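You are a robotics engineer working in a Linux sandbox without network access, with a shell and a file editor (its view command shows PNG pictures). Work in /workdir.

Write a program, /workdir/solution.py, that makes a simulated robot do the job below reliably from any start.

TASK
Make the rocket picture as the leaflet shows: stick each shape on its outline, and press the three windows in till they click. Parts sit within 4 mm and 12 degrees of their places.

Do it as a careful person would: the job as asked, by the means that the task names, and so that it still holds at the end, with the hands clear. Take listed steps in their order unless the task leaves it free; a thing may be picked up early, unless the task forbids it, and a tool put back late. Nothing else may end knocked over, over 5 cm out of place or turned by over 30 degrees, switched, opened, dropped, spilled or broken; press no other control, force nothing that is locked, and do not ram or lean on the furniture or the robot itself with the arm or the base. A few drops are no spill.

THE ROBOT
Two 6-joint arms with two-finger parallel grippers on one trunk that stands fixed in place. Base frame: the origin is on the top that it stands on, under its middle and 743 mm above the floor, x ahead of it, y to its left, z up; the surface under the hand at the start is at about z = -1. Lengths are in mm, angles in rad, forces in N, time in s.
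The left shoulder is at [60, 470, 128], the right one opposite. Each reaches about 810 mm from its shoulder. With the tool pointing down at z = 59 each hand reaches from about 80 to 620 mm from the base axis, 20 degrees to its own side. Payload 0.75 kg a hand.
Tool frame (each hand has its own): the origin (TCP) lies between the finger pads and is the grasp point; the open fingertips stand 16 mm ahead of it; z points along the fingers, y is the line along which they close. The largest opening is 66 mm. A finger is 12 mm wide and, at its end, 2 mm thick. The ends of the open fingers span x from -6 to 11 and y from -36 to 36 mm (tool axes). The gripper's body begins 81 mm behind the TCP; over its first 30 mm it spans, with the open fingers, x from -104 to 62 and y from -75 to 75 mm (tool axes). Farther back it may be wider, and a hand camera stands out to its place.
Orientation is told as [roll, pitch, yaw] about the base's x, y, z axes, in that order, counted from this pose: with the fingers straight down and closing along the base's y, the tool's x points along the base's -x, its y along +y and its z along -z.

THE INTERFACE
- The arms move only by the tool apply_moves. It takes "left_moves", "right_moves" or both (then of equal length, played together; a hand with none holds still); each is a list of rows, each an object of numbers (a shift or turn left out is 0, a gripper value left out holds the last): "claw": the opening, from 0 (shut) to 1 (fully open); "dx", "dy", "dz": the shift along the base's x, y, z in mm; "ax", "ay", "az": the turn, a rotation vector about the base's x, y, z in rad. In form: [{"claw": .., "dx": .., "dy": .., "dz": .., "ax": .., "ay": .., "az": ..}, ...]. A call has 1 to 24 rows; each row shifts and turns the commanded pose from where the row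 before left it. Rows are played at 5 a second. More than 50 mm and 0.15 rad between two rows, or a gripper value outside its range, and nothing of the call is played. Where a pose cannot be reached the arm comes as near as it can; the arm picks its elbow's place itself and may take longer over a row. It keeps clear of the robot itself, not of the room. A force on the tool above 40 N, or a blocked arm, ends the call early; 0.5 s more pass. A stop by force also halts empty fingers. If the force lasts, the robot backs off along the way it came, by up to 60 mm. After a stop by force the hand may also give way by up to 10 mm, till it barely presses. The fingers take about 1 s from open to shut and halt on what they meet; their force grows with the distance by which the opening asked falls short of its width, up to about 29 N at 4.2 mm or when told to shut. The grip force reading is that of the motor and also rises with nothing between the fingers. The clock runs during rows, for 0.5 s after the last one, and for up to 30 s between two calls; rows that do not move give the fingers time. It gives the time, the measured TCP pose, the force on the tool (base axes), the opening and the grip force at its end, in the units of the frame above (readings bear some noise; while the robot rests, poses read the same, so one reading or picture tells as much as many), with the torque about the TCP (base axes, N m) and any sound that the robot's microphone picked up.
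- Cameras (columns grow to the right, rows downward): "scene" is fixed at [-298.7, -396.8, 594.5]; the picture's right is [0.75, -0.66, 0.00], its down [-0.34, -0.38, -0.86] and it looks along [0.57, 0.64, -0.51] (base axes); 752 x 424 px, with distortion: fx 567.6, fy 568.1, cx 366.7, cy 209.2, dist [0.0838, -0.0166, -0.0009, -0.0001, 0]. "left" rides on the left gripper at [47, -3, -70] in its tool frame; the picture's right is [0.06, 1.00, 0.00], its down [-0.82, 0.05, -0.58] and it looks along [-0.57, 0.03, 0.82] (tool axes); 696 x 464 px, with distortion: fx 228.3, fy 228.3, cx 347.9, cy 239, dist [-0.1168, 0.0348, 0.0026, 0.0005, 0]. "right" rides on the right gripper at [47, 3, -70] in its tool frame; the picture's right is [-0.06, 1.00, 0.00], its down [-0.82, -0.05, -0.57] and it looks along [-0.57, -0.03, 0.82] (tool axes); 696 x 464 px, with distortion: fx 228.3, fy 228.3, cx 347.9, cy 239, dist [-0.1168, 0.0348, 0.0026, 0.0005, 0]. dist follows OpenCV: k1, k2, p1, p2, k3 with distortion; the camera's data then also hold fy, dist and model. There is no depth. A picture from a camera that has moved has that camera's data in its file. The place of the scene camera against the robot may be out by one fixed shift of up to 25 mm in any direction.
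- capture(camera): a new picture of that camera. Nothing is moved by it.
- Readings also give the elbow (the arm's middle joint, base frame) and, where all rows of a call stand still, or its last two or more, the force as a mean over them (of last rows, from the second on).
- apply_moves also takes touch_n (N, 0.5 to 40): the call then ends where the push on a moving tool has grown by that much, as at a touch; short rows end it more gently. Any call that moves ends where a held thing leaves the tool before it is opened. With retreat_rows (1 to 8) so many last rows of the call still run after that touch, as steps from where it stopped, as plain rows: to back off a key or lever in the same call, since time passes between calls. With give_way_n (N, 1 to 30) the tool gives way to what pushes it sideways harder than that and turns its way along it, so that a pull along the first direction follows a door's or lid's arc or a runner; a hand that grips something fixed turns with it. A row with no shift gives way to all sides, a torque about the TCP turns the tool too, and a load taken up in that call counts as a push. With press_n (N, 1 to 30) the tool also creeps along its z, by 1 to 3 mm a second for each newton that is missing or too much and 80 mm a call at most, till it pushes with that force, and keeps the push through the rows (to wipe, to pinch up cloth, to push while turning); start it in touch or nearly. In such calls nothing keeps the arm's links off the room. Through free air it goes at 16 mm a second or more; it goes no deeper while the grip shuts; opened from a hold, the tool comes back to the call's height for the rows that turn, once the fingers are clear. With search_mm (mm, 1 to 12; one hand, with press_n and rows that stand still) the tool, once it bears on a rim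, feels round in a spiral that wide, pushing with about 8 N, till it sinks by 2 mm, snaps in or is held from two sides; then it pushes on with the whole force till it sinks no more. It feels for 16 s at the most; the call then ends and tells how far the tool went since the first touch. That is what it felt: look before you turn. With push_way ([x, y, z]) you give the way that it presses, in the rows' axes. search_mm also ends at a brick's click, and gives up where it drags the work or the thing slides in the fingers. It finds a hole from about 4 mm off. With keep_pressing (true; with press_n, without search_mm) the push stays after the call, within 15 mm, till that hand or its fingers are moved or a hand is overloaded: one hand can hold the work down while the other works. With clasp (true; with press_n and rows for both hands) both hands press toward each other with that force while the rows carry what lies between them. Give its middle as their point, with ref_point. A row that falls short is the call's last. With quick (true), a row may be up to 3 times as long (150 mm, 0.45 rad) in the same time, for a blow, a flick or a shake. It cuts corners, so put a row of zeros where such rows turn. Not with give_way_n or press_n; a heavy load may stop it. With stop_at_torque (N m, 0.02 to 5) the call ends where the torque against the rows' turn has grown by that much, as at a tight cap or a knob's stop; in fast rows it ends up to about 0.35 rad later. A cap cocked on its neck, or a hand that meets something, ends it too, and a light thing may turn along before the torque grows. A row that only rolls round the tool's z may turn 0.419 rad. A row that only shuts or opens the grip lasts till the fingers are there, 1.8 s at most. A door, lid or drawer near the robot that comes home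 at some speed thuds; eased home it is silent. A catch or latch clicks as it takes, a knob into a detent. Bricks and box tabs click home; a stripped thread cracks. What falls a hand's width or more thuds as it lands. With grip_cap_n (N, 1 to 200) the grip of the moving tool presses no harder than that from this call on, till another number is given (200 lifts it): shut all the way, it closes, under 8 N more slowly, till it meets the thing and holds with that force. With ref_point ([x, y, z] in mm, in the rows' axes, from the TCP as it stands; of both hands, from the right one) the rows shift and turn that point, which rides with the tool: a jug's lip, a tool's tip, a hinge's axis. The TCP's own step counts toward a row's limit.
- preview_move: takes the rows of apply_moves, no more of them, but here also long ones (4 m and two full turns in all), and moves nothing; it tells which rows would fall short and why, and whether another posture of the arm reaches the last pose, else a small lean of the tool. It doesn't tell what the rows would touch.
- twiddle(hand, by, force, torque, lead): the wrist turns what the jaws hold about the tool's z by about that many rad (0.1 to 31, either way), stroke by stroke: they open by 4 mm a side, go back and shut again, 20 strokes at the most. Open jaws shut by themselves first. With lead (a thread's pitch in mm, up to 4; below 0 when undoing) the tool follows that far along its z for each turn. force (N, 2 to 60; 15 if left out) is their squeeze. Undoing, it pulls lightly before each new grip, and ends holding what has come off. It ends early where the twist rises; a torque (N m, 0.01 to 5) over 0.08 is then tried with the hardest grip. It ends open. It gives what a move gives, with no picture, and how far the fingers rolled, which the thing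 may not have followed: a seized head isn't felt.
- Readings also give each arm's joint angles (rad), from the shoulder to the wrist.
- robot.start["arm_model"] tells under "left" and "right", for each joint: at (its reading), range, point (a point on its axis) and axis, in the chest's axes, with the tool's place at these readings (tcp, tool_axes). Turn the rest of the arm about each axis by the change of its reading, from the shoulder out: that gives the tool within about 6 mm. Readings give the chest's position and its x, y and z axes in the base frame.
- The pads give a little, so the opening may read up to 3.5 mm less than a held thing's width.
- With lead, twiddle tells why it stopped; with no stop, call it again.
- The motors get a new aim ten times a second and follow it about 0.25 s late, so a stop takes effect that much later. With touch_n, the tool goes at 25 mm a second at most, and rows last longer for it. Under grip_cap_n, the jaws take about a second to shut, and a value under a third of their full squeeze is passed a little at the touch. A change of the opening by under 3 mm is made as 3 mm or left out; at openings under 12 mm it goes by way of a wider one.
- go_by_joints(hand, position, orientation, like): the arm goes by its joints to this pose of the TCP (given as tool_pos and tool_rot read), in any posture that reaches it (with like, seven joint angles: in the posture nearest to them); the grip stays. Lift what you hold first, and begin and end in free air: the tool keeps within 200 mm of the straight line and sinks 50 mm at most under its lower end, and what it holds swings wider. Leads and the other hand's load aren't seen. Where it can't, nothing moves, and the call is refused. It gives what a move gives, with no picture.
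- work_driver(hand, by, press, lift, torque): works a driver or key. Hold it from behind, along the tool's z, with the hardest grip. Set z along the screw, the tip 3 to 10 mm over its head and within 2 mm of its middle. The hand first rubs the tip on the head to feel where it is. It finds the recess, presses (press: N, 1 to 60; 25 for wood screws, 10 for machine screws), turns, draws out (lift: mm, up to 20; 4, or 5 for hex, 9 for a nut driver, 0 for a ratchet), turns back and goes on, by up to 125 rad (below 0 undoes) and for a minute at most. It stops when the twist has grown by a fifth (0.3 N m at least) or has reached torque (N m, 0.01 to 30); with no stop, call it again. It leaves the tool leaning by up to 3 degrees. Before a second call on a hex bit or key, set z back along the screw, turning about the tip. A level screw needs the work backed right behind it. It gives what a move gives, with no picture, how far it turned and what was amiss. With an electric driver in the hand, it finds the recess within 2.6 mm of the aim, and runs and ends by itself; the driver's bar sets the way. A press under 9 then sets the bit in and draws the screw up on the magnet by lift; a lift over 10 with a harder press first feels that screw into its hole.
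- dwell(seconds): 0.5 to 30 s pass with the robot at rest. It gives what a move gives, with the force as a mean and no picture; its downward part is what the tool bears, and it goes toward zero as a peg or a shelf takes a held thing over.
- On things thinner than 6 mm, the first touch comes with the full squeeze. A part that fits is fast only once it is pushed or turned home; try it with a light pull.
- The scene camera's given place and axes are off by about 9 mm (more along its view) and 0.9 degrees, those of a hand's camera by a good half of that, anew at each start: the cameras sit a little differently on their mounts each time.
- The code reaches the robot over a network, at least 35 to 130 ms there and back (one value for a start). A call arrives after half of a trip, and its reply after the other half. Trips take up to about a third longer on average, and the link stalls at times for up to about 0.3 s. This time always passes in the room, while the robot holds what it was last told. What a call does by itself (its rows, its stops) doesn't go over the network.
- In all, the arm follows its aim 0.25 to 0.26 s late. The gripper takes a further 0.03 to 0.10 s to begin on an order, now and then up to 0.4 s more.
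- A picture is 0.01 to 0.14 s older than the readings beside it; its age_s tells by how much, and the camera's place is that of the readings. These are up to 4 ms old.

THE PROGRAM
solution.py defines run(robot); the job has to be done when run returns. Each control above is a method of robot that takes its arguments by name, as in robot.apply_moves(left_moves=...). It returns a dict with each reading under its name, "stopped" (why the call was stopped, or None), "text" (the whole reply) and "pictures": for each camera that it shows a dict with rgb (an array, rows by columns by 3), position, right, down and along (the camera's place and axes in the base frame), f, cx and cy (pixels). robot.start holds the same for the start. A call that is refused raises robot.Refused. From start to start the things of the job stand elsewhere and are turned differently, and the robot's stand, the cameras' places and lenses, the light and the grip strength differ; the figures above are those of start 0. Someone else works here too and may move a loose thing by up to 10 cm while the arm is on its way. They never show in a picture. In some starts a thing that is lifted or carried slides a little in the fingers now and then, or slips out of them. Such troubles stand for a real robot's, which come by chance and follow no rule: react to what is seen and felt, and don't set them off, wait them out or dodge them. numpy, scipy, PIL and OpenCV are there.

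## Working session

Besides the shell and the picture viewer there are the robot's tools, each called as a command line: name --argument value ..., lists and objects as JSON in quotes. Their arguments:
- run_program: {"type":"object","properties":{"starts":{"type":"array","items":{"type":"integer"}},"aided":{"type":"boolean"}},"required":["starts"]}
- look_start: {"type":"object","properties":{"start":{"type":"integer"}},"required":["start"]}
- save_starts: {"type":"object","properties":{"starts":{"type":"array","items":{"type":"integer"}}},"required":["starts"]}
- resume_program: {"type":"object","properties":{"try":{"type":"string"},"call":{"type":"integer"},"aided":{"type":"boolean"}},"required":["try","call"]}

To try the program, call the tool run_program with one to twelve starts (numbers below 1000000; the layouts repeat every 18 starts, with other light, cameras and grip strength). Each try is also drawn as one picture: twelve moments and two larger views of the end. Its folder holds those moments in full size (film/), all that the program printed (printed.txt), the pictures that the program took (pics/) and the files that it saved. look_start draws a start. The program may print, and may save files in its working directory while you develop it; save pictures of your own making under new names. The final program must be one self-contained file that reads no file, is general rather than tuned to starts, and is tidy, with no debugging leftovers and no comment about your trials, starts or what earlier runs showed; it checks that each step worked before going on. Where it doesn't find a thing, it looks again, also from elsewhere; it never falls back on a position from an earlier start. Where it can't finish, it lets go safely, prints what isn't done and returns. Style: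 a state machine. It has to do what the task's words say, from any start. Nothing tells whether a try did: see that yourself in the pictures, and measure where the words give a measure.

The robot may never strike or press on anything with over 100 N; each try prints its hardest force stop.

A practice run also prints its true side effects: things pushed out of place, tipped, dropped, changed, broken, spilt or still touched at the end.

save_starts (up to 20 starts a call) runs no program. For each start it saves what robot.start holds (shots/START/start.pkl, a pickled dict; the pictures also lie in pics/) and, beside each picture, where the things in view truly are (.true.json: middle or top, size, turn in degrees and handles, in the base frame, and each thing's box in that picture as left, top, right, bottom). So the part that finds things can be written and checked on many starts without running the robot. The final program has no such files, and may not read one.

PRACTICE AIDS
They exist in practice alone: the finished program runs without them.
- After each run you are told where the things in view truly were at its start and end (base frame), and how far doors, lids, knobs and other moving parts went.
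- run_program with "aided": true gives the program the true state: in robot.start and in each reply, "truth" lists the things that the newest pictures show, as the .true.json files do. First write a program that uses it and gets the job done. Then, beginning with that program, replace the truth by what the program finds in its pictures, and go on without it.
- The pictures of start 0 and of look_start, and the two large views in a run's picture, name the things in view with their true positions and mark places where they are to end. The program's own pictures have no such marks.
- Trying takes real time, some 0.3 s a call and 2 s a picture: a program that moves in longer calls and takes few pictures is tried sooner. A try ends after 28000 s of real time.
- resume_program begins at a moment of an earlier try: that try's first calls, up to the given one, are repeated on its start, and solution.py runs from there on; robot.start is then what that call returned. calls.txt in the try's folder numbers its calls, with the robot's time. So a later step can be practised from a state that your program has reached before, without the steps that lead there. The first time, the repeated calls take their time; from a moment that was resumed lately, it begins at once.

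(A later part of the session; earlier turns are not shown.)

```bash
cd /workdir && ./build.sh && wc -l src/*.py && cat build.sh && cat src/1_geometry.py src/2_kit.py
```

```text
  123 src/1_geometry.py
   65 src/2_kit.py
  439 src/3_vision.py
  205 src/4_arm.py
  141 src/5_scene.py
  193 src/6_plan.py
  475 src/7_job.py
   53 src/dev.py
   69 src/kin0.py
 1763 total
#!/bin/bash
cd /workdir
if [ "$1" = final ]; then cat src/[1-9]*.py > solution.py; else cat src/[1-9]*.py "$@" src/dev.py > solution.py; fi
cat src/[1-9]*.py > tmp/lib.py
python3 -m py_compile solution.py
"""Builds the rocket picture: flames, body, windows, nose and stars, in the leaflet's order.

Lengths are in mm, angles in rad and forces in N. Poses are 4 x 4 matrices. The frame of a part has its
origin on the part's underside; the board's frame has its origin in the middle of the printed face.
"""
from contextlib import suppress
from copy import copy
from dataclasses import dataclass, replace
from enum import Enum, auto
from itertools import product

import cv2
import numpy as np
from scipy.optimize import least_squares
from scipy.spatial.transform import Rotation

inv = np.linalg.inv
norm = np.linalg.norm


# ---------------------------------------------------------------------------------------------- geometry

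def shift(x=0.0, y=0.0, z=0.0):
    pose = np.eye(4)
    pose[:3, 3] = x, y, z
    return pose


def turn(x=0.0, y=0.0, z=0.0):
    """The pose that turns by this rotation vector."""
    pose = np.eye(4)
    pose[:3, :3] = cv2.Rodrigues(np.array([x, y, z], float))[0]
    return pose


def pose_of(vector):
    return shift(*vector[:3]) @ turn(*vector[3:])


def vector_of(pose):
    return np.r_[pose[:3, 3], Rotation.from_matrix(pose[:3, :3]).as_rotvec()]


def step_between(start, end):
    """Shift and rotation vector, in base axes, that lead from one pose to another."""
    return np.r_[end[:3, 3] - start[:3, 3], Rotation.from_matrix(end[:3, :3] @ start[:3, :3].T).as_rotvec()]


def stepped(pose, step):
    moved = turn(*step[3:]) @ pose
    moved[:3, 3] = pose[:3, 3] + step[:3]
    return moved


def carry(pose, points):
    return points @ pose[:3, :3].T + pose[:3, 3]


def heading(pose):
    return np.arctan2(pose[1, 0] - pose[0, 1], pose[0, 0] + pose[1, 1])


def levelled(pose):
    return shift(*pose[:3, 3]) @ turn(z=heading(pose))


def slant(pose):
    return np.arccos(np.clip(pose[2, 2], -1, 1))


def wrapped(angle, period=2 * np.pi):
    return (angle + period / 2) % period - period / 2


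def lifted(points, z=0.0):
    return np.column_stack([points, np.full(len(points), float(z))])


def apart(first, second):
    """Level distance between two poses."""
    return norm(first[:2, 3] - second[:2, 3])


def crossing(rays):
    """The point nearest to the rays, each given by two points, and by how much it misses them."""
    across = [np.eye(3) - np.outer(end - start, end - start) / norm(end - start) ** 2 for start, end in rays]
    point = np.linalg.solve(sum(across), sum(matrix @ start for matrix, (start, _) in zip(across, rays)))
    return point, norm(across[0] @ (point - rays[0][0]))


def polygon_distance(polygon, points):
    """Distance of each point from the polygon, below zero inside it."""
    edge = np.roll(polygon, -1, 0) - polygon
    rel = points[:, None, :2] - polygon
    along = np.clip((rel * edge).sum(2) / (edge * edge).sum(1), 0, 1)
    distance = norm(rel - along[..., None] * edge, axis=2).min(1)
    spans = (rel[..., 1] < 0) != (rel[..., 1] < edge[:, 1])
    beside = (edge[:, 0] * rel[..., 1] - edge[:, 1] * rel[..., 0]) * edge[:, 1] > 0
    return np.where((spans & beside).sum(1) % 2, -distance, distance)


def along_polygon(polygon, spacing, margin=0.0):
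    """Points along the polygon's sides, that far from its corners, and the sides' directions there."""
    points, directions = [], []
    for start, end in zip(polygon, np.roll(polygon, -1, 0)):
        length = norm(end - start)
        used = max(length - 2 * margin, 0)
        count = max(1, round(used / spacing))
        for k in range(count):
            points.append((start + end) / 2 + (end - start) / length * used * ((k + 0.5) / count - 0.5))
            directions.append((end - start) / length)
    return np.array(points), np.array(directions)


def ring(radii, count):
    angles = np.pi / 2 + 2 * np.pi * np.arange(count) / count
    return np.resize(radii, count)[:, None] * np.column_stack([np.cos(angles), np.sin(angles)])


def rectangle(width, length):
    return np.array([[-1, -1], [1, -1], [1, 1], [-1, 1]]) * [width / 2, length / 2]


# ----------------------------------------------------------------------------------------------- the kit

@dataclass(eq=False)
class Kind:
    """A sort of part: a prism that is gripped along its x axis."""
    name: str
    outline: np.ndarray
    symmetry: int
    hues: tuple = None
    height: float = 10.0
    grip_points: tuple = ((0, 0, 3),)
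    grip_width: float = 0.0
    bevel: float = -0.08

    @property
    def radius(self):
        return norm(self.outline, axis=1).max()

    @property
    def area(self):
        return cv2.contourArea(self.outline.astype(np.float32))

    @property
    def twins(self):
        """The turns that leave the part as it is."""
        return [turn(z=2 * np.pi * k / self.symmetry) for k in range(self.symmetry)]

    @property
    def tint(self):
        """Weights of red, green and blue that tell the part from what it lies on."""
        if self.hues is None:
            return np.array([1.3, -1.6, 1.3])
        return 0.8 * np.cos(np.radians(np.mean(self.hues) - np.array([0, 120, 240])))

    def looks_like(self, other):
        return bool(self.hues and other.hues) and self.hues[0] < other.hues[1] and other.hues[0] < self.hues[1]


def star_kind(colour, hues):
    return Kind(f"{colour} star", ring([19, 9.6], 10) @ [[0, -1], [1, 0]], 5, hues,
                grip_points=((3.2, 0, 3),), grip_width=31.7)


FLAME = Kind("flame", np.array([[-6.5, 26], [-6.5, -4.8], [0, -27.3], [6.5, -4.8], [6.5, 26]]), 1, (-5, 25),
             grip_points=((0, 2, 3), (0, 10, 4)), grip_width=13)
BODY = Kind("body", rectangle(54, 120), 2, (47, 75), grip_points=((0, 0, 3), (0, 20, 3), (0, -20, 3)), grip_width=54)
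WINDOW = Kind("window", ring([12], 24), 12, height=13, grip_points=((0, 0, 6),), grip_width=24, bevel=0.12)
NOSE = Kind("nose", ring([31], 3), 3, (-5, 25), grip_points=((0, -13.5, 4),), grip_width=53.7)
STARS = {star_kind("pink", (310, 357)): (70, -24), star_kind("green", (95, 170)): (-70, 12),
         star_kind("blue", (190, 221)): (68, 66), star_kind("gold", (33, 56)): (-68, 98)}
KINDS = [FLAME, BODY, WINDOW, NOSE, *STARS]

BOARD = rectangle(200, 270)
BOARD_THICKNESS = 4.0
MAT_THICKNESS = 1.6
SLAB = Kind("board", BOARD, 2, height=BOARD_THICKNESS)
BODY_PLACE = shift(y=8)
OUTLINES = ([(FLAME, shift(x, -59) @ turn(z=np.radians(angle)) @ shift(y=-26))
             for x, angle in ((-9.5, -9), (9.5, 9), (-28.5, -27), (28.5, 27))]
            + [(BODY, BODY_PLACE), (NOSE, shift(y=85.5))]
            + [(kind, shift(*place) @ turn(z=np.pi / 2)) for kind, place in STARS.items()])
SOCKETS = (-38.0, 0.0, 38.0)
SOCKET_DEPTH = 3.0
```

```bash
cd /workdir && cat src/7_job.py | head -420
```

```text
# ----------------------------------------------------------------------------------------------- the job

TRIES_PER_STEP, MOST_SURVEYS, MOST_MISHAPS = 12, 4, 20
GRIP_FORCE, STICK_FORCE, CLICK_FORCE = 22, 10, 31
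PLACE_TOLERANCE, TURN_TOLERANCE = 4.0, np.radians(12)
NEAT, PASSABLE = 0.6, 0.87  # Errors as shares of the tolerance: what is asked at first, and what may stay in the end.
BLOOM = 0.8  # Bright edges spread in a picture, so that a part looks this much nearer than it is.


class State(Enum):
    SURVEY = auto()
    CHOOSE = auto()
    SEARCH = auto()
    LOOK_ROUND = auto()
    FIND_BOARD = auto()
    INSPECT = auto()
    PICK = auto()
    CARRY = auto()
    PUT_BACK = auto()
    LAY_DOWN = auto()
    STICK = auto()
    INSERT = auto()
    PRESS = auto()
    CHECK = auto()
    TICK_OFF = auto()
    RECOVER = auto()
    REVIEW = auto()
    WITHDRAW = auto()
    DONE = auto()


@dataclass(eq=False)
class Step:
    """One part to fit: a window's place is in the body's frame, any other in the board's."""
    kind: Kind
    place: np.ndarray
    tries: int = 0
    misses: int = 0
    part: Part = None


class Job:
    """The state machine. Each state is the method of its name and returns the next state."""

    def __init__(self, robot):
        self.robot = robot
        self.arms = [Arm(robot, "left"), Arm(robot, "right")]
        self.steps = [Step(*outline) for outline in OUTLINES]
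        self.steps[5:5] = [Step(WINDOW, shift(0, y, BODY.height - SOCKET_DEPTH)) for y in SOCKETS]
        self.scene = self.planner = self.step = self.part = self.plan = self.held = None
        self.surveys = self.mishaps = 0
        self.after_laying = State.CHOOSE

    def run(self):
        state = State.SURVEY
        while state is not State.DONE:
            dbg(state.name, self.step and self.step.kind.name)
            try:
                state = getattr(self, state.name.lower())()
            except (Blocked, self.robot.Refused) as reason:
                print(f"Stopped in {state.name}: {reason}")
                dbg("!! stopped", reason)
                self.mishaps += 1
                state = State.RECOVER if self.mishaps < MOST_MISHAPS + 6 else State.DONE
        if self.held is not None:
            with suppress(Blocked, self.robot.Refused):
                self.arm.set_fingers(FULL_OPENING)
        if self.wanted():
            print("Not done:", ", ".join(kind.name for kind in self.wanted()))

    def look(self, arm):
        arm.picture = Picture(self.robot.capture(camera=arm.side)["pictures"][arm.side], arm)
        return arm.picture

    def travel(self, arm, goal, opening=None):
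        """Brings one hand to a pose above the table, once the other is out of its way."""
        for other in self.arms:
            if other is not arm and apart(other.pose(), other.home) > 20:
                self.arm = other
                other.follow(self.planner.route(other, other.home), 45, FULL_OPENING)
        self.arm = arm
        if apart(arm.pose(), arm.home) < 20 and self.held is None:
            arm.anchor()
        arm.follow(self.planner.route(arm, goal), 45, opening)
        dbg("  travel", step_between(arm.pose(), goal) * [1, 1, 1, 57, 57, 57])
        if norm(fingertips(arm.pose()) - fingertips(goal)) > 15:
            raise Blocked("the hand fell short")

    @staticmethod
    def table_views(arm, swing):
        return [swing @ shift(x, y * arm.sign, z) @ turn(y=pitch) @ DOWN
                for x, y, z, pitch in ((380, 330, 240, -0.15), (270, 230, 240, 0), (150, 170, 220, 0.3))]

    @staticmethod
    def board_views(arm, board):
        way = np.r_[board[:2, 3] - arm.shoulder[:2], 0]
        distance, bearing = norm(way), np.arctan2(way[1], way[0])
        for reach, height, yaw in ((470, 400, 0), (530, 330, bearing), (390, 350, bearing + 1.3 * arm.sign)):
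            reach = min(reach, distance + 60)
            lean = min(0.8 * np.arctan2(distance - reach, height), 0.5)
            yield (shift(*(arm.shoulder + way * reach / distance)[:2], height)
                   @ turn(*np.cross(way / distance, [0, 0, lean])) @ turn(z=yaw) @ shift(z=-arm.hand) @ DOWN)

    def tour(self, arm, views):
        self.arm, pictures = arm, []
        for view in views:
            arm.follow([arm.inverse(view)], opening=FULL_OPENING)
            pictures.append(self.look(arm))
        return pictures

    def wanted(self):
        return [step.kind for step in self.steps if step.part is None]

    def body(self):
        return next(part for part in self.scene.stuck if part.kind is BODY)

    def place_of(self, step):
        return self.scene.board @ (self.body().pose @ step.place if step.kind is WINDOW else step.place)

    def goal(self):
        """Where to aim the present part. Body and nose are set a little apart, to leave room for the fingers."""
        offset = 0.0
        if self.step.kind is BODY:
            offset = -0.8
        elif self.step.kind is NOSE:
            offset = np.clip(self.body().pose[1, 3] - BODY_PLACE[1, 3] + 1, 0, 2.2)
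        return self.place_of(self.step) @ shift(y=offset)

    def survey(self):
        """Looks over the table with each hand, calibrates the arms on the board, and finds the parts."""
        if self.surveys >= MOST_SURVEYS:
            return State.DONE
        swing = shift(-12 * self.surveys, 45 * np.sin(2 * self.surveys))
        self.surveys += 1
        for arm in self.arms:
            arm.anchor()
        self.arm = self.arms[1]
        self.arm.follow([self.arm.inverse(self.arm.home)])
        pictures, sightings = [], []

        def sight_board(new):
            for picture in new:
                picture.refresh()
                pictures.append(picture)
                fit = search_board(picture, 0)
                if fit.count > 90 and fit.share > 0.6:
                    sightings.append((picture, inv(picture.camera) @ fit.pose, fit.information))

        for arm in self.arms:
            first = self.tour(arm, self.table_views(arm, swing))
            mount, share = fit_mount(first)
            dbg("mount", share)
            if share < 0.5 and self.surveys < MOST_SURVEYS:
                return State.SURVEY
            arm.mount = mount
            arm.gains = grey_gains(first)
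            sight_board(first)
            board = sightings[-1][0].camera @ sightings[-1][1] if sightings else shift(330, 0)
            sight_board(self.tour(arm, [*self.board_views(arm, swing @ board), arm.home]))
        if any(sum(picture.arm is arm for picture, _, _ in sightings) < 2 for arm in self.arms):
            return State.SURVEY
        board, misfits = calibrate(self.arms, sightings)
        dbg("cal", misfits)
        if np.median(misfits) > 6:
            return State.SURVEY
        for picture in pictures:
            picture.refresh()
        self.scene = Scene(board, pictures, self.arms)
        self.planner = Planner(self.scene, self.arms)
        self.scene.take_stock(pictures, self.wanted())
        dbg_cal(self)
        return State.CHOOSE

    def choose(self):
        self.step = next((step for step in self.steps if step.part is None), None)
        if self.mishaps >= MOST_MISHAPS or self.step is not None and self.step.tries >= TRIES_PER_STEP:
            return State.WITHDRAW
        if self.step is None:
            return State.REVIEW
        self.step.tries += 1
        self.after_laying = State.CHOOSE
        self.arm.anchor()
        in_the_way = self.scene.lying_on(self.step.kind, self.goal())
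        parts = in_the_way or [part for part in self.scene.loose if part.kind is self.step.kind]
        if len(in_the_way) > 1 or any(part.kind is not self.step.kind for part in in_the_way):
            plans = {part: self.planner.put_aside(part) for part in parts}
        else:
            plans = {part: self.planner.plan(part, self.goal()) for part in parts}
        if cheapest(plans.values()).cost == np.inf:
            plans = {other: self.planner.put_aside(other) for part in parts for other in self.scene.neighbours(part)}
        dbg("  plans", [(round(float(plan.cost), 1), plan.final) for plan in plans.values()])
        if cheapest(plans.values()).cost == np.inf:
            return State.SEARCH
        self.part, self.plan = min(plans.items(), key=lambda item: item[1].cost)
        self.planner.note(self.plan)
        return State.INSPECT

    def search(self):
        pictures = []
        swing = shift(30 * np.sin(2 * self.step.tries), 60 * np.cos(2 * self.step.tries))
        for arm in self.arms:
            views = self.table_views(arm, swing)
            self.travel(arm, views[0], FULL_OPENING)
            pictures += self.tour(arm, [*views, *self.board_views(arm, swing @ self.scene.board), arm.home])
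        self.scene.take_stock(pictures, self.wanted())
        return State.CHOOSE

    def sight_part(self, arm, view):
        """Looks for the chosen part from a pose. Gives the picture if it shows the part."""
        self.travel(arm, view, FULL_OPENING)
        picture = self.look(arm)
        return picture if self.part in self.scene.update(picture, self.part.pose) else None

    def look_round(self):
        for height in (220, 330):
            if self.sight_part(*self.planner.overhead(self.part.pose, height)):
                self.part.pose[2, 3] = self.scene.ground(self.part.pose, self.part)
                return State.CHOOSE
        return State.SEARCH

    def inspect(self):
        part, plan, rays = self.part, self.plan, []
        hover, middle = HOVER @ plan.tool_at_source(), np.array([0, 0, part.kind.height / 2])
        for view in (self.planner.beside(plan.arm, hover, part), hover):
            picture = self.sight_part(plan.arm, view)
            if picture is None:
                return State.LOOK_ROUND
            if apart(part.pose, plan.source) > 12:
                return State.CHOOSE
            rays.append((picture.camera[:3, 3], part.pose[:3, 3] + middle))
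        point, miss = crossing(rays)
        dbg("  crossing", point - middle - part.pose[:3, 3], round(miss, 2), round(point[2] - middle[2] - self.scene.ground(part.pose, part), 1))
        if miss > 1 or norm(point - rays[1][1]) > 10:
            return State.CHOOSE
        twist = wrapped(heading(part.pose) - heading(plan.source), 2 * np.pi / part.kind.symmetry)
        eye, by_size = rays[1]
        point = (point + by_size) / 2 + BLOOM * (by_size - eye) / (eye - by_size)[2]
        part.pose = plan.source = shift(*(point - middle)) @ turn(z=heading(plan.source) + twist)
        if abs(twist) > 0.3 or self.planner.cost(plan.arm, plan.tool_at_source(), part, PICK_MARGIN) == np.inf:
            return State.CHOOSE
        return State.PICK

    def pick(self):
        arm, kind = self.arm, self.part.kind
        opening = kind.grip_width + 2 * PICK_MARGIN
        arm.descend(self.plan.tool_at_source(), 1.3 if kind is NOSE else 2, opening)
        arm.set_fingers(0, grip_cap_n=GRIP_FORCE)
        dbg("  grip", arm.read("opening"), arm.read("finger_force"), round(slant(self.plan.grip @ DOWN), 1))
        if arm.holds(kind):
            self.held = inv(arm.pose()) @ self.plan.source @ self.plan.lean
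            self.held[1, 3] = inv(self.plan.grip)[1, 3]
        else:
            arm.set_fingers(opening)
        arm.rise(HOVER[2, 3])
        return State.CHOOSE if self.held is None else State.CARRY

    def sight_held(self, picture):
        """Finds how the part lies between the fingers, where it may have slid."""
        def attempts(slides, spread):
            return [fit_part(picture, self.part.kind, picture.tool @ shift(x, 0, z) @ self.held, spread, (6, 4, 3, 2, 2),
                             shaded=True) for x, z in slides]

        fit = max(attempts([(0, 0), (2.5, 0), (-2.5, 0)], [2, 2, 0.2, 0.015, 0.015, 0.1]), key=Fit.merit)
        if fit.share < 0.65:
            loose = attempts([(x, z) for x in (-7, -3.5, 0, 3.5, 7) for z in (0, 3)], [3, 3, 2, 0.1, 0.1, 0.2])
            dbg("  loose fit", round(fit.share, 2), max(each.share for each in loose))
            fit = max([fit] + loose, key=lambda each: each.share + 0.12 * (each is fit))
        dbg("  held", vector_of(inv(picture.tool @ self.held) @ fit.pose) * [1, 1, 1, 57, 57, 57], fit.count, round(fit.share, 2), picture.opening)
        if fit.share > 0.5:
            self.held = inv(picture.tool) @ fit.pose
        return fit.share > 0.5

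    def sight_board(self, picture, guess=None):
        """Corrects the board's pose, most exactly under the hand."""
        guess = self.scene.board if guess is None else guess
        pivot = shift(*carry(inv(guess), picture.tool[:3, 3])[:2])
        others = self.scene.parts(self.part) + [
            (self.part.kind, self.part.pose if self.held is None else picture.tool @ self.held)]
        for reaches in ((9, 6, 4, 2, 2), (24, 16, 10, 6, 4, 2, 2)):
            fit = fit_pose(picture, lambda pose: board_marks(picture, pose), guess,
                           [reaches[0] / 2, reaches[0] / 2, 2, 0.004, 0.004, reaches[0] / 400], reaches, pivot, others)
            dbg("  board", vector_of(inv(self.scene.board @ pivot) @ fit.pose @ pivot) * [1, 1, 1, 57, 57, 57], fit.count, round(fit.share, 2))
            if fit.share > 0.7 and fit.count > 25:
                self.scene.board = levelled(fit.pose @ pivot) @ inv(pivot)
                return True
        return False

    def find_board(self):
        for height in (300, 360):
            self.travel(*self.planner.overhead(self.scene.board, height), FULL_OPENING)
            picture = self.look(self.arm)
            board = self.scene.board
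            guess, _ = match_shape(picture, SLAB, board[:2, 3], board[2, 3] - SLAB.height, 120)
            guess = max((guess @ twin @ shift(z=SLAB.height) for twin in SLAB.twins), key=lambda pose: pose[0] @ board[0])
            if self.sight_board(picture, guess):
                break
        return State.CHOOSE

    def sight_body(self, picture):
        """Corrects the board's pose by the body, whose holes the windows have to meet."""
        body = self.body()
        others = [(kind, pose) for kind, pose in self.scene.parts(self.part) if kind is not BODY]
        fit = fit_part(picture, BODY, self.scene.board @ body.pose, [1, 1, 0.2, 0.004, 0.004, 0.01], (4, 3, 2, 2),
                       others + [(WINDOW, picture.tool @ self.held)], shaded=True)
        dbg("  body", vector_of(inv(self.scene.board @ body.pose) @ fit.pose) * [1, 1, 1, 57, 57, 57], fit.count, round(fit.share, 2))
        if fit.share > 0.6:
            self.scene.board = levelled(fit.pose @ self.step.place) @ inv(body.pose @ self.step.place)

    def put_back(self):
        self.plan.goal = self.plan.source @ self.plan.lean
        self.travel(self.arm, HOVER @ self.plan.tool_at_goal())
        return State.LAY_DOWN

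    def carry(self):
        twin = inv(self.goal()) @ self.plan.goal
        self.travel(self.arm, shift(z=28) @ self.plan.tool_at_goal())
        if not self.arm.holds(self.part.kind):
            return State.RECOVER
        picture = self.look(self.arm)
        seen = self.sight_held(picture)
        if not self.plan.final:
            return State.LAY_DOWN
        if not self.sight_board(picture):
            self.after_laying = State.FIND_BOARD
            return State.PUT_BACK
        if not seen:
            return State.PUT_BACK
        if self.part.kind is WINDOW:
            self.sight_body(picture)
        self.plan.goal = self.goal() @ twin
        return State.INSERT if self.part.kind is WINDOW else State.STICK

    def let_go(self):
        arm = self.arm
        arm.lower(0, 0)
        self.part.pose = levelled(arm.pose() @ self.held)
        self.held = None
        arm.set_fingers(self.part.kind.grip_width + 2 * RELEASE_MARGIN)
        arm.rise(HOVER[2, 3])

    def lay_down(self):
        tool = self.plan.goal @ inv(self.held)
        self.arm.descend(shift(z=4) @ tool, 4)
        self.arm.touch_down(tool)
        self.let_go()
        self.part.pose[2, 3] = self.scene.ground(self.part.pose, self.part)
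        return self.after_laying

    def stick(self):
        arm, tool = self.arm, self.plan.goal @ inv(self.held)
        self.after_laying = State.SEARCH
        arm.descend(self.plan.goal @ shift(0, 2 * (self.part.kind is NOSE), 4.5) @ inv(self.held), 3)
        arm.line_up(tool, 0.7)
        arm.touch_down(tool)
        if fingertips(arm.pose())[2] > fingertips(tool)[2] + 5:
            raise Blocked("something lies on the outline")
        for force in (STICK_FORCE, 1.6 * STICK_FORCE):
            arm.lower(0, force)
            if arm.bearing() > 0.8 * STICK_FORCE:
                break
        dbg("  landed", fingertips(arm.pose()) - fingertips(tool))
        self.let_go()
        return State.CHECK

    def insert(self):
        arm, tool = self.arm, self.plan.goal @ inv(self.held)
        arm.descend(shift(z=SOCKET_DEPTH + 3) @ tool, 2.5)
        arm.line_up(shift(z=SOCKET_DEPTH) @ tool, 0.3)
        for each in self.arms:
            each.sounds.clear()
        arm.touch_down(tool)
        dbg("  landed", fingertips(arm.pose()) - fingertips(tool))
        self.let_go()
        return State.CHECK

    def sight_placed(self, picture, step, guess):
        """Finds a step's part near its place. Gives its pose, and its error as a share of the tolerance."""
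        kind, place = step.kind, self.place_of(step)
        others = [each for each in self.scene.parts(self.part) if each[0] is WINDOW]
        fit = max((fit_part(picture, kind, pose, [3, 3, 0.3, 0.01, 0.01, 0.1], (6, 4, 2, 2), others, shaded)
                   for pose in (place, shift(z=place[2, 3] - guess[2, 3]) @ guess) for shaded in (False, True)),
                  key=lambda each: each.count)
        if fit.share < 0.6:
            fit = fit_tilted(picture, kind, fit, others)
        error = inv(place @ shift(z=kind.height)) @ fit.pose @ shift(z=kind.height)
        twist = abs(wrapped(heading(error), 2 * np.pi / kind.symmetry)) * (kind is not WINDOW)
        dbg("  placed", error[:3, 3], round(np.degrees(twist), 1), fit.count, round(fit.share, 2), round(slant(fit.pose), 2), kind.name)
        if fit.share < 0.45:
            return guess, np.inf
        return levelled(fit.pose), max(norm(error[:3, 3]) / PLACE_TOLERANCE, twist / TURN_TOLERANCE)

    def look_down_on(self, place, height):
        self.travel(*self.planner.overhead(place, height), FULL_OPENING)
        return self.look(self.arm)

    def check(self):
        """Looks whether the part lies on its place; if not, it is taken up again."""
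        self.arm.set_fingers(FULL_OPENING)
        for height in (None, 170):
            picture = self.look_down_on(self.goal(), height) if height else self.look(self.arm)
            self.sight_board(picture)
            self.part.pose, error = self.sight_placed(picture, self.step, self.part.pose)
            if error < np.inf:
                break
        if error > np.interp(self.step.misses, (0, 4), (NEAT, PASSABLE)):
            self.step.misses += 1
            return State.CHOOSE
        return State.PRESS if self.part.kind is WINDOW else State.TICK_OFF

    def clicked(self):
        return any(word in sound for arm in self.arms for sound in arm.sounds for word in ("snap", "click"))

    def press(self):
        arm, tool = self.planner.pressing(self.goal() @ shift(z=WINDOW.height))
        self.travel(arm, shift(z=30) @ tool, 0)
        arm.descend(shift(z=5) @ tool, 3)
        arm.line_up(tool, 1.5)
        arm.touch_down(tool)
        for force in range(12, 55, 6):
```

```bash
cd /workdir && sed -n 420,480p src/7_job.py; cat src/dev.py; cat src/4_arm.py
```

```text
        for force in range(12, 55, 6):
            if self.clicked() or arm.bearing() > CLICK_FORCE:
                break
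            arm.lower(0, force)
        arm.lower(0, 0)
        arm.rise(30)
        return State.TICK_OFF if self.clicked() else State.CHOOSE

    def tick_off(self):
        self.scene.loose.remove(self.part)
        self.step.part = Part(self.part.kind, inv(self.scene.board) @ self.part.pose)
        self.scene.stuck.append(self.step.part)
        self.planner.tried.clear()
        return State.CHOOSE

    def recover(self):
        arm = self.arm
        arm.rise(20)
        arm.anchor()
        if self.scene is None:
            return State.SURVEY
        if self.held is None:
            return State.CHOOSE
        if arm.read("opening") > 5:
            return State.PUT_BACK
        self.part.pose = levelled(arm.pose() @ self.held)
        self.part.pose[2, 3] = self.scene.ground(self.part.pose, self.part)
        self.held = None
        return State.LOOK_ROUND

    def review(self):
        """Looks over the finished picture, and closer where in doubt. A shape that has shifted is done again."""
        def judged(picture, step):
            return self.sight_placed(picture, step, self.scene.board @ step.part.pose)

        whole = self.look_down_on(self.scene.board, 280)
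        self.sight_board(whole)
        doubtful = [step for step in self.steps if step.kind not in (BODY, WINDOW) and judged(whole, step)[1] > PASSABLE]
        for step in doubtful:
            close = self.look_down_on(self.place_of(step), 190)
            board_seen = self.sight_board(close)
            pose, error = judged(close, step)
            if board_seen and error > PASSABLE:
                self.scene.stuck.remove(step.part)
                self.scene.loose.append(Part(step.kind, pose))
                step.part = None
                return State.CHOOSE
        return State.WITHDRAW

    def withdraw(self):
        self.travel(self.arm, self.arm.home, FULL_OPENING)
        return State.DONE


def run(robot):
    Job(robot).run()


# ---- dev wrapper
import pickle as _pk, threading as _th, os as _os, time as _tm, traceback as _tb
np.set_printoptions(precision=2, suppress=True, linewidth=200)
class _Rec:
    def __init__(s, robot):
        s._r = robot; s.start = robot.start; s.Refused = robot.Refused; s.n = 0
        s.log = [dict(n=0, call='start', kw={}, r=s._strip(robot.start))]
    def _strip(s, r):
        r = dict(r)
        r['pictures'] = {c: {k: v for k, v in p.items() if k != 'rgb'} for c, p in r.get('pictures', {}).items()}
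        return r
    def __getattr__(s, name):
        def f(**kw):
            r = getattr(s._r, name)(**kw); s.n += 1
            s.log.append(dict(n=s.n, call=name, kw=kw, r=s._strip(r)))
            ex = {k: v for k, v in r.items() if not k.startswith(('left_', 'right_', 'chest', 'left joints', 'right joints')) and k not in ('time', 'text', 'pictures', 'truth') and v}
            if ex: dbg('  >>', ex)
            for c, p in r.get('pictures', {}).items():
                p['n'] = s.n; s.log[-1]['png'] = cv2.imencode('.png', p['rgb'])[1]
            return r
        return f
_run = run
_f = None
def dbg(*a):
    print(f'[{REC.n}]', *a, file=_f, flush=True)
def dbg_cal(job):
    _pk.dump(dict({a.side: (a.mount, a.zero, a.gains) for a in job.arms}, board=job.scene.board), open('cal.pkl', 'wb'))
    dbg([(p.kind.name, p.pose[:2, 3].round().tolist(), round(float(p.score), 1)) for p in job.scene.loose])
def _judge(T):
    b = [t for t in T if 'board' in t[0]][0]; B = shift(*b[1:4]) @ turn(z=np.radians(b[4])); o = []; ok = 0
    for t in T:
        r = inv(B) @ shift(*t[1:4]) @ turn(z=np.radians(t[4])); c = t[0][0]; r = r @ shift(y={'s': -1.81, 'n': -7.75}.get(c, 0))
        G = {'r': [BODY_PLACE], 'n': [shift(y=85.5)], 'f': [p for _, p in OUTLINES[:4]], 's': [shift(*p) for p in STARS.values()], 'w': [shift(y=8 + y) for y in SOCKETS]}.get(c)
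        if not G: continue
        g = min(G, key=lambda g: apart(g, r)); e = apart(g, r); a = np.degrees(abs(wrapped(heading(r) - heading(g), 2 * np.pi / {'r': 2, 'n': 3, 's': 5, 'w': 1e6}.get(c, 1))))
        good = e < 4 and a < 12 and (13 <= r[2, 3] <= 15.1 if c == 'w' else 6 <= r[2, 3] <= 8); ok += good
        o.append(f"{c}{e:.1f}/{(r[2, 3] if c == 'w' else a):.0f}{'' if good else '!!'}")
    return f'JUDGE {ok}/13 ' + ' '.join(o)
def run(robot):
    global REC, _f
    import _thread
    for sec, fn in ((LIMIT, _thread.interrupt_main), (LIMIT + 60, lambda: _os._exit(1))):
        t = _th.Timer(sec, fn); t.daemon = True; t.start()
    REC = _Rec(robot); _f = open('dbg.txt', 'w'); t0 = _tm.time()
    try: _run(REC)
    except BaseException: print(_tb.format_exc()[-900:])
    finally:
        if 'truth' in robot.start:
            T = robot.capture(camera='scene')['truth']; _pk.dump(T, open('end.pkl', 'wb')); print(_judge([(t['name'], *t['centre'], t['yaw']) for t in T]))
        dbg('real', round(_tm.time() - t0), 'cpu', round(_tm.process_time())); _pk.dump(REC.log, open('log.pkl', 'wb'))
LIMIT = globals().get('LIMIT', 1500)
# -------------------------------------------------------------------------------------------------- arms

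DOWN = np.diag([-1.0, 1.0, -1.0, 1.0])
FULL_OPENING = 66.0
TOOL_IN_WRIST = np.array([[0.0, 0, 1], [0, 1, 0], [-1, 0, 0]])
ROW_KEYS = ("dx", "dy", "dz", "ax", "ay", "az")
ROWS_PER_CALL = 24
FINGERTIPS = shift(3.3, 0, 16)
JOINT_RANGES = np.array([[-3.05, -3.19, 0.0, -3.05, 0.2, -3.05], [3.05, -0.155, 2.91, 3.05, 2.199, 3.05]])
JOINT_STIFFNESS = np.array([240, 240, 270, 70, 70, 30]) * 1000.0
FINE_JOINTS = [1, 3, 4, 5]


class Blocked(Exception):
    """A move ended early or fell short."""


def fingertips(tool):
    return (tool @ FINGERTIPS)[:3, 3]


class Arm:
    """One arm: its kinematics, its calibration, and moves that allow for sag and friction."""

    def __init__(self, robot, side):
        self.robot, self.side = robot, side
        self.sign = 1 if side == "left" else -1
        model = robot.start["arm_model"][side]
        points = np.array(model["point"])
        self.shoulder = points[1] + [0, 0, robot.start["chest position"][2]]
        self.upper, self.fore = norm(points[3] - points[1]), norm(points[5] - points[3])
        self.hand = norm(model["tcp"] - points[5])
        self.reply = robot.start
        self.aim = self.reading()
        self.drawn_mount = inv(self.reading()) @ camera_pose(robot.start["pictures"][side])
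        self.mount = self.drawn_mount
        self.zero, self.load = np.zeros(6), np.zeros(6)
        self.sounds, self.picture = [], None
        self.gains = np.ones(3, np.float32)
        self.home = shift(330, 430 * self.sign, 170) @ DOWN

    def chain(self, joints):
        """The tool's pose, a point on each joint's axis, and the axes."""
        frame, point, points, axes = np.eye(3), self.shoulder, [], []
        for angle, axis, length in zip(joints, (2, 1, 1, 0, 1, 0), (0, self.upper, self.fore, 0, 0, self.hand)):
            points.append(point)
            axes.append(frame[:, axis])
            frame = frame @ cv2.Rodrigues(np.eye(3)[axis] * angle)[0]
            point = point + length * frame[:, 0]
        pose = shift(*point)
        pose[:3, :3] = frame @ TOOL_IN_WRIST
        return pose, np.array(points), np.array(axes)

    def forward(self, joints):
        return self.chain(joints)[0]

    def jacobian(self, joints):
        """How the fingertips shift and turn with each joint."""
        pose, points, axes = self.chain(joints)
        return np.vstack([np.cross(axes, fingertips(pose) - points).T, axes.T])

    def inverse(self, pose):
        """Joint angles with the elbow up; for a pose out of reach the arm is stretched toward it."""
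        wrist = pose[:3, 3] - self.hand * pose[:3, 2] - self.shoulder
        cosine = np.clip((wrist @ wrist - self.upper ** 2 - self.fore ** 2) / (2 * self.upper * self.fore), -1, 1)
        waist, elbow = np.arctan2(wrist[1], wrist[0]), np.arccos(cosine)
        shoulder = (-np.arctan2(wrist[2], norm(wrist[:2]))
                    - np.arctan2(self.fore * np.sin(elbow), self.upper + self.fore * cosine))
        rest = (turn(z=waist) @ turn(y=shoulder + elbow))[:3, :3].T @ pose[:3, :3] @ TOOL_IN_WRIST.T
        return np.array([waist, shoulder, elbow, np.arctan2(rest[1, 0], -rest[2, 0]),
                         np.arccos(np.clip(rest[0, 0], -1, 1)), np.arctan2(rest[0, 1], rest[0, 2])])

    def read(self, name):
        return np.array(self.reply[f"{self.side}_{name}"])

    def reading(self):
        pose = shift(*self.read("tool_pos"))
        pose[:3, :3] = Rotation.from_euler("xyz", self.read("tool_rot")).as_matrix()
        return pose @ DOWN

    def joints(self):
        return self.inverse(self.reading()) + self.zero

    def pose(self):
        return self.forward(self.joints())

    def lag(self, joints, way):
        """How far the motors' aim has to lead joints that move this way (-1 to 1 each)."""
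        reach = self.upper * np.cos(joints[1]) + self.fore * np.cos(joints[1] + joints[2]) - 200
        sag = np.array([0, -5.5 - 0.058 * reach, -8.5, 0, -1, 0])
        friction = np.array([5.3, 6.5 + 0.025 * reach, 5.5, 1.5, 2.5, 4])
        return (sag + friction * way) / 1000

    def aim_for(self, joints, way):
        return self.forward(joints - self.zero + self.lag(joints, way))

    def play(self, aims, opening=None, **options):
        """Commands these poses, one a row, or in more rows where the step is too long for one."""
        rows = []
        for start, end in zip([self.aim] + aims, aims):
            step = step_between(start, end)
            count = int(max(norm(step[:3]) / 48, norm(step[3:]) / 0.145)) + 1
            rows += [dict(zip(ROW_KEYS, map(float, step / count))) for _ in range(count)]
        if opening is not None:
            rows[0]["claw"] = float(np.clip(opening / FULL_OPENING, 0, 1))
        for first in range(0, len(rows), ROWS_PER_CALL):
            self.reply = self.robot.apply_moves(**{f"{self.side}_moves": rows[first:first + ROWS_PER_CALL]}, **options)
            self.sounds.append(str(self.reply.get("heard", "")))
            if self.reply["stopped"] or "out of reach" in self.reply["text"]:
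                self.aim = self.reading()
                raise Blocked(self.reply["stopped"] or "out of reach")
        self.aim = aims[-1]

    def follow(self, goals, speed=35.0, opening=None):
        """Goes through the joint angles at up to that many mm a row, and eases into the last."""
        aims, start = [], self.joints()
        for goal in goals:
            change = goal - start
            rates = [self.jacobian(start + change * share) @ change for share in (0, 0.5, 1)]
            count = int(max(max(norm(rate[:3]) / speed, norm(rate[3:]) / 0.12) for rate in rates)) + 1
            shares = list(np.arange(1, count + 1) / count)
            if goal is goals[-1]:
                shares[-1:] = 1 - 0.4 / count, 1 - 0.12 / count, 1, 1
            aims += [self.aim_for(start + change * share, np.tanh(change / 0.003)) for share in shares]
            start = goal
        self.load = np.zeros(6)
        self.play(aims + [self.aim_for(start, 0)], opening)

    def descend(self, goal, tolerance, opening=None):
        """Comes straight down to a pose, and again with a corrected aim while the fingertips are farther off."""
        aim = goal
        for attempt in range(5):
            self.follow([self.inverse(shift(z=11) @ aim), self.inverse(aim)], 5, opening)
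            error = fingertips(goal) - fingertips(self.pose())
            dbg("  descend", error)
            if norm(error) < tolerance + 0.5 * attempt:
                return
            if error[2] < -4 and self.read("wrist_force")[2] > 10:
                break
            aim = shift(*np.clip(0.5 * error, -1.5, 1.5)) @ aim
        raise Blocked("the hand is held up")

    def rise(self, height):
        self.follow([self.inverse(shift(z=height * share) @ self.pose()) for share in (0.05, 0.15, 0.3, 0.6, 1)], 20)

    def line_up(self, goal, tolerance):
        """Sets the wrist so that lowering the shoulder alone brings the fingertips to the goal.

        The joints stick in small moves, so each correction is made from a little way back.
        """
        trim = np.zeros(6)
        for attempt in range(7):
            joints, change = self.joints(), np.zeros(6)
            error = np.r_[fingertips(goal) - fingertips(self.pose()), step_between(self.pose(), goal)[5]]
            change[FINE_JOINTS] = np.linalg.solve(self.jacobian(joints)[np.ix_([0, 1, 2, 5], FINE_JOINTS)], error)
            change[1] = 0
            dbg("  line", (self.jacobian(joints) @ change)[:2])
            if norm((self.jacobian(joints) @ change)[:2]) < tolerance + 0.04 * attempt:
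                return
            trim += 0.4 * change * (attempt > 0)
            way = np.tanh(change / 0.001)
            self.play([self.aim_for(joints + change + trim - 0.01 * way * back, way * lead)
                       for back, lead in ((1, -1), (1, -1), (0.6, 1), (0.3, 1), (0.1, 1), (0, 1), (0, 1), (0, 0))])

    def lower(self, distance, force):
        """Lowers the shoulder, and bears straight down on what the tool meets. Tells how far it sank."""
        joints, height = self.joints(), fingertips(self.pose())[2]
        levers = -self.jacobian(joints)[2]
        start = self.inverse(self.aim)
        end = start - self.load
        end[1] = (joints - self.zero + self.lag(joints, np.sign(force)))[1] + distance / levers[1]
        self.load = force * levers / JOINT_STIFFNESS
        self.play([self.forward(start + (end + self.load - start) * share) for share in (0.3, 0.5, 0.7, 0.85, 1, 1, 1)])
        dbg("  lower", round(distance, 1), force, self.read("mean force"), fingertips(self.pose()) - fingertips(self.forward(joints)))
        return height - fingertips(self.pose())[2]

    def touch_down(self, goal):
        """Lowers the tool until it rests lightly on something at about the goal's height."""
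        self.lower(fingertips(self.pose())[2] - fingertips(goal)[2], 2)
        for _ in range(4):
            if self.lower(0, 4) < 0.8:
                break

    def bearing(self):
        """The force with which the tool presses down, after a move that ended at rest."""
        return self.read("mean force")[2]

    def set_fingers(self, opening, **options):
        self.play([self.aim] * 6, opening, **options)

    def holds(self, kind):
        return abs(self.read("opening") - kind.grip_width + 1) < 5 and self.read("finger_force") > 4

    def anchor(self):
        """Commands the pose that is read, so that the commanded pose is known. Needs free air."""
        pose = self.reading()
        try:
            self.reply = self.robot.go_by_joints(hand=self.side, position=self.read("tool_pos").tolist(),
                                                 orientation=self.read("tool_rot").tolist())
        except self.robot.Refused:
            dbg("  anchor refused")
            return
        self.aim = pose
```

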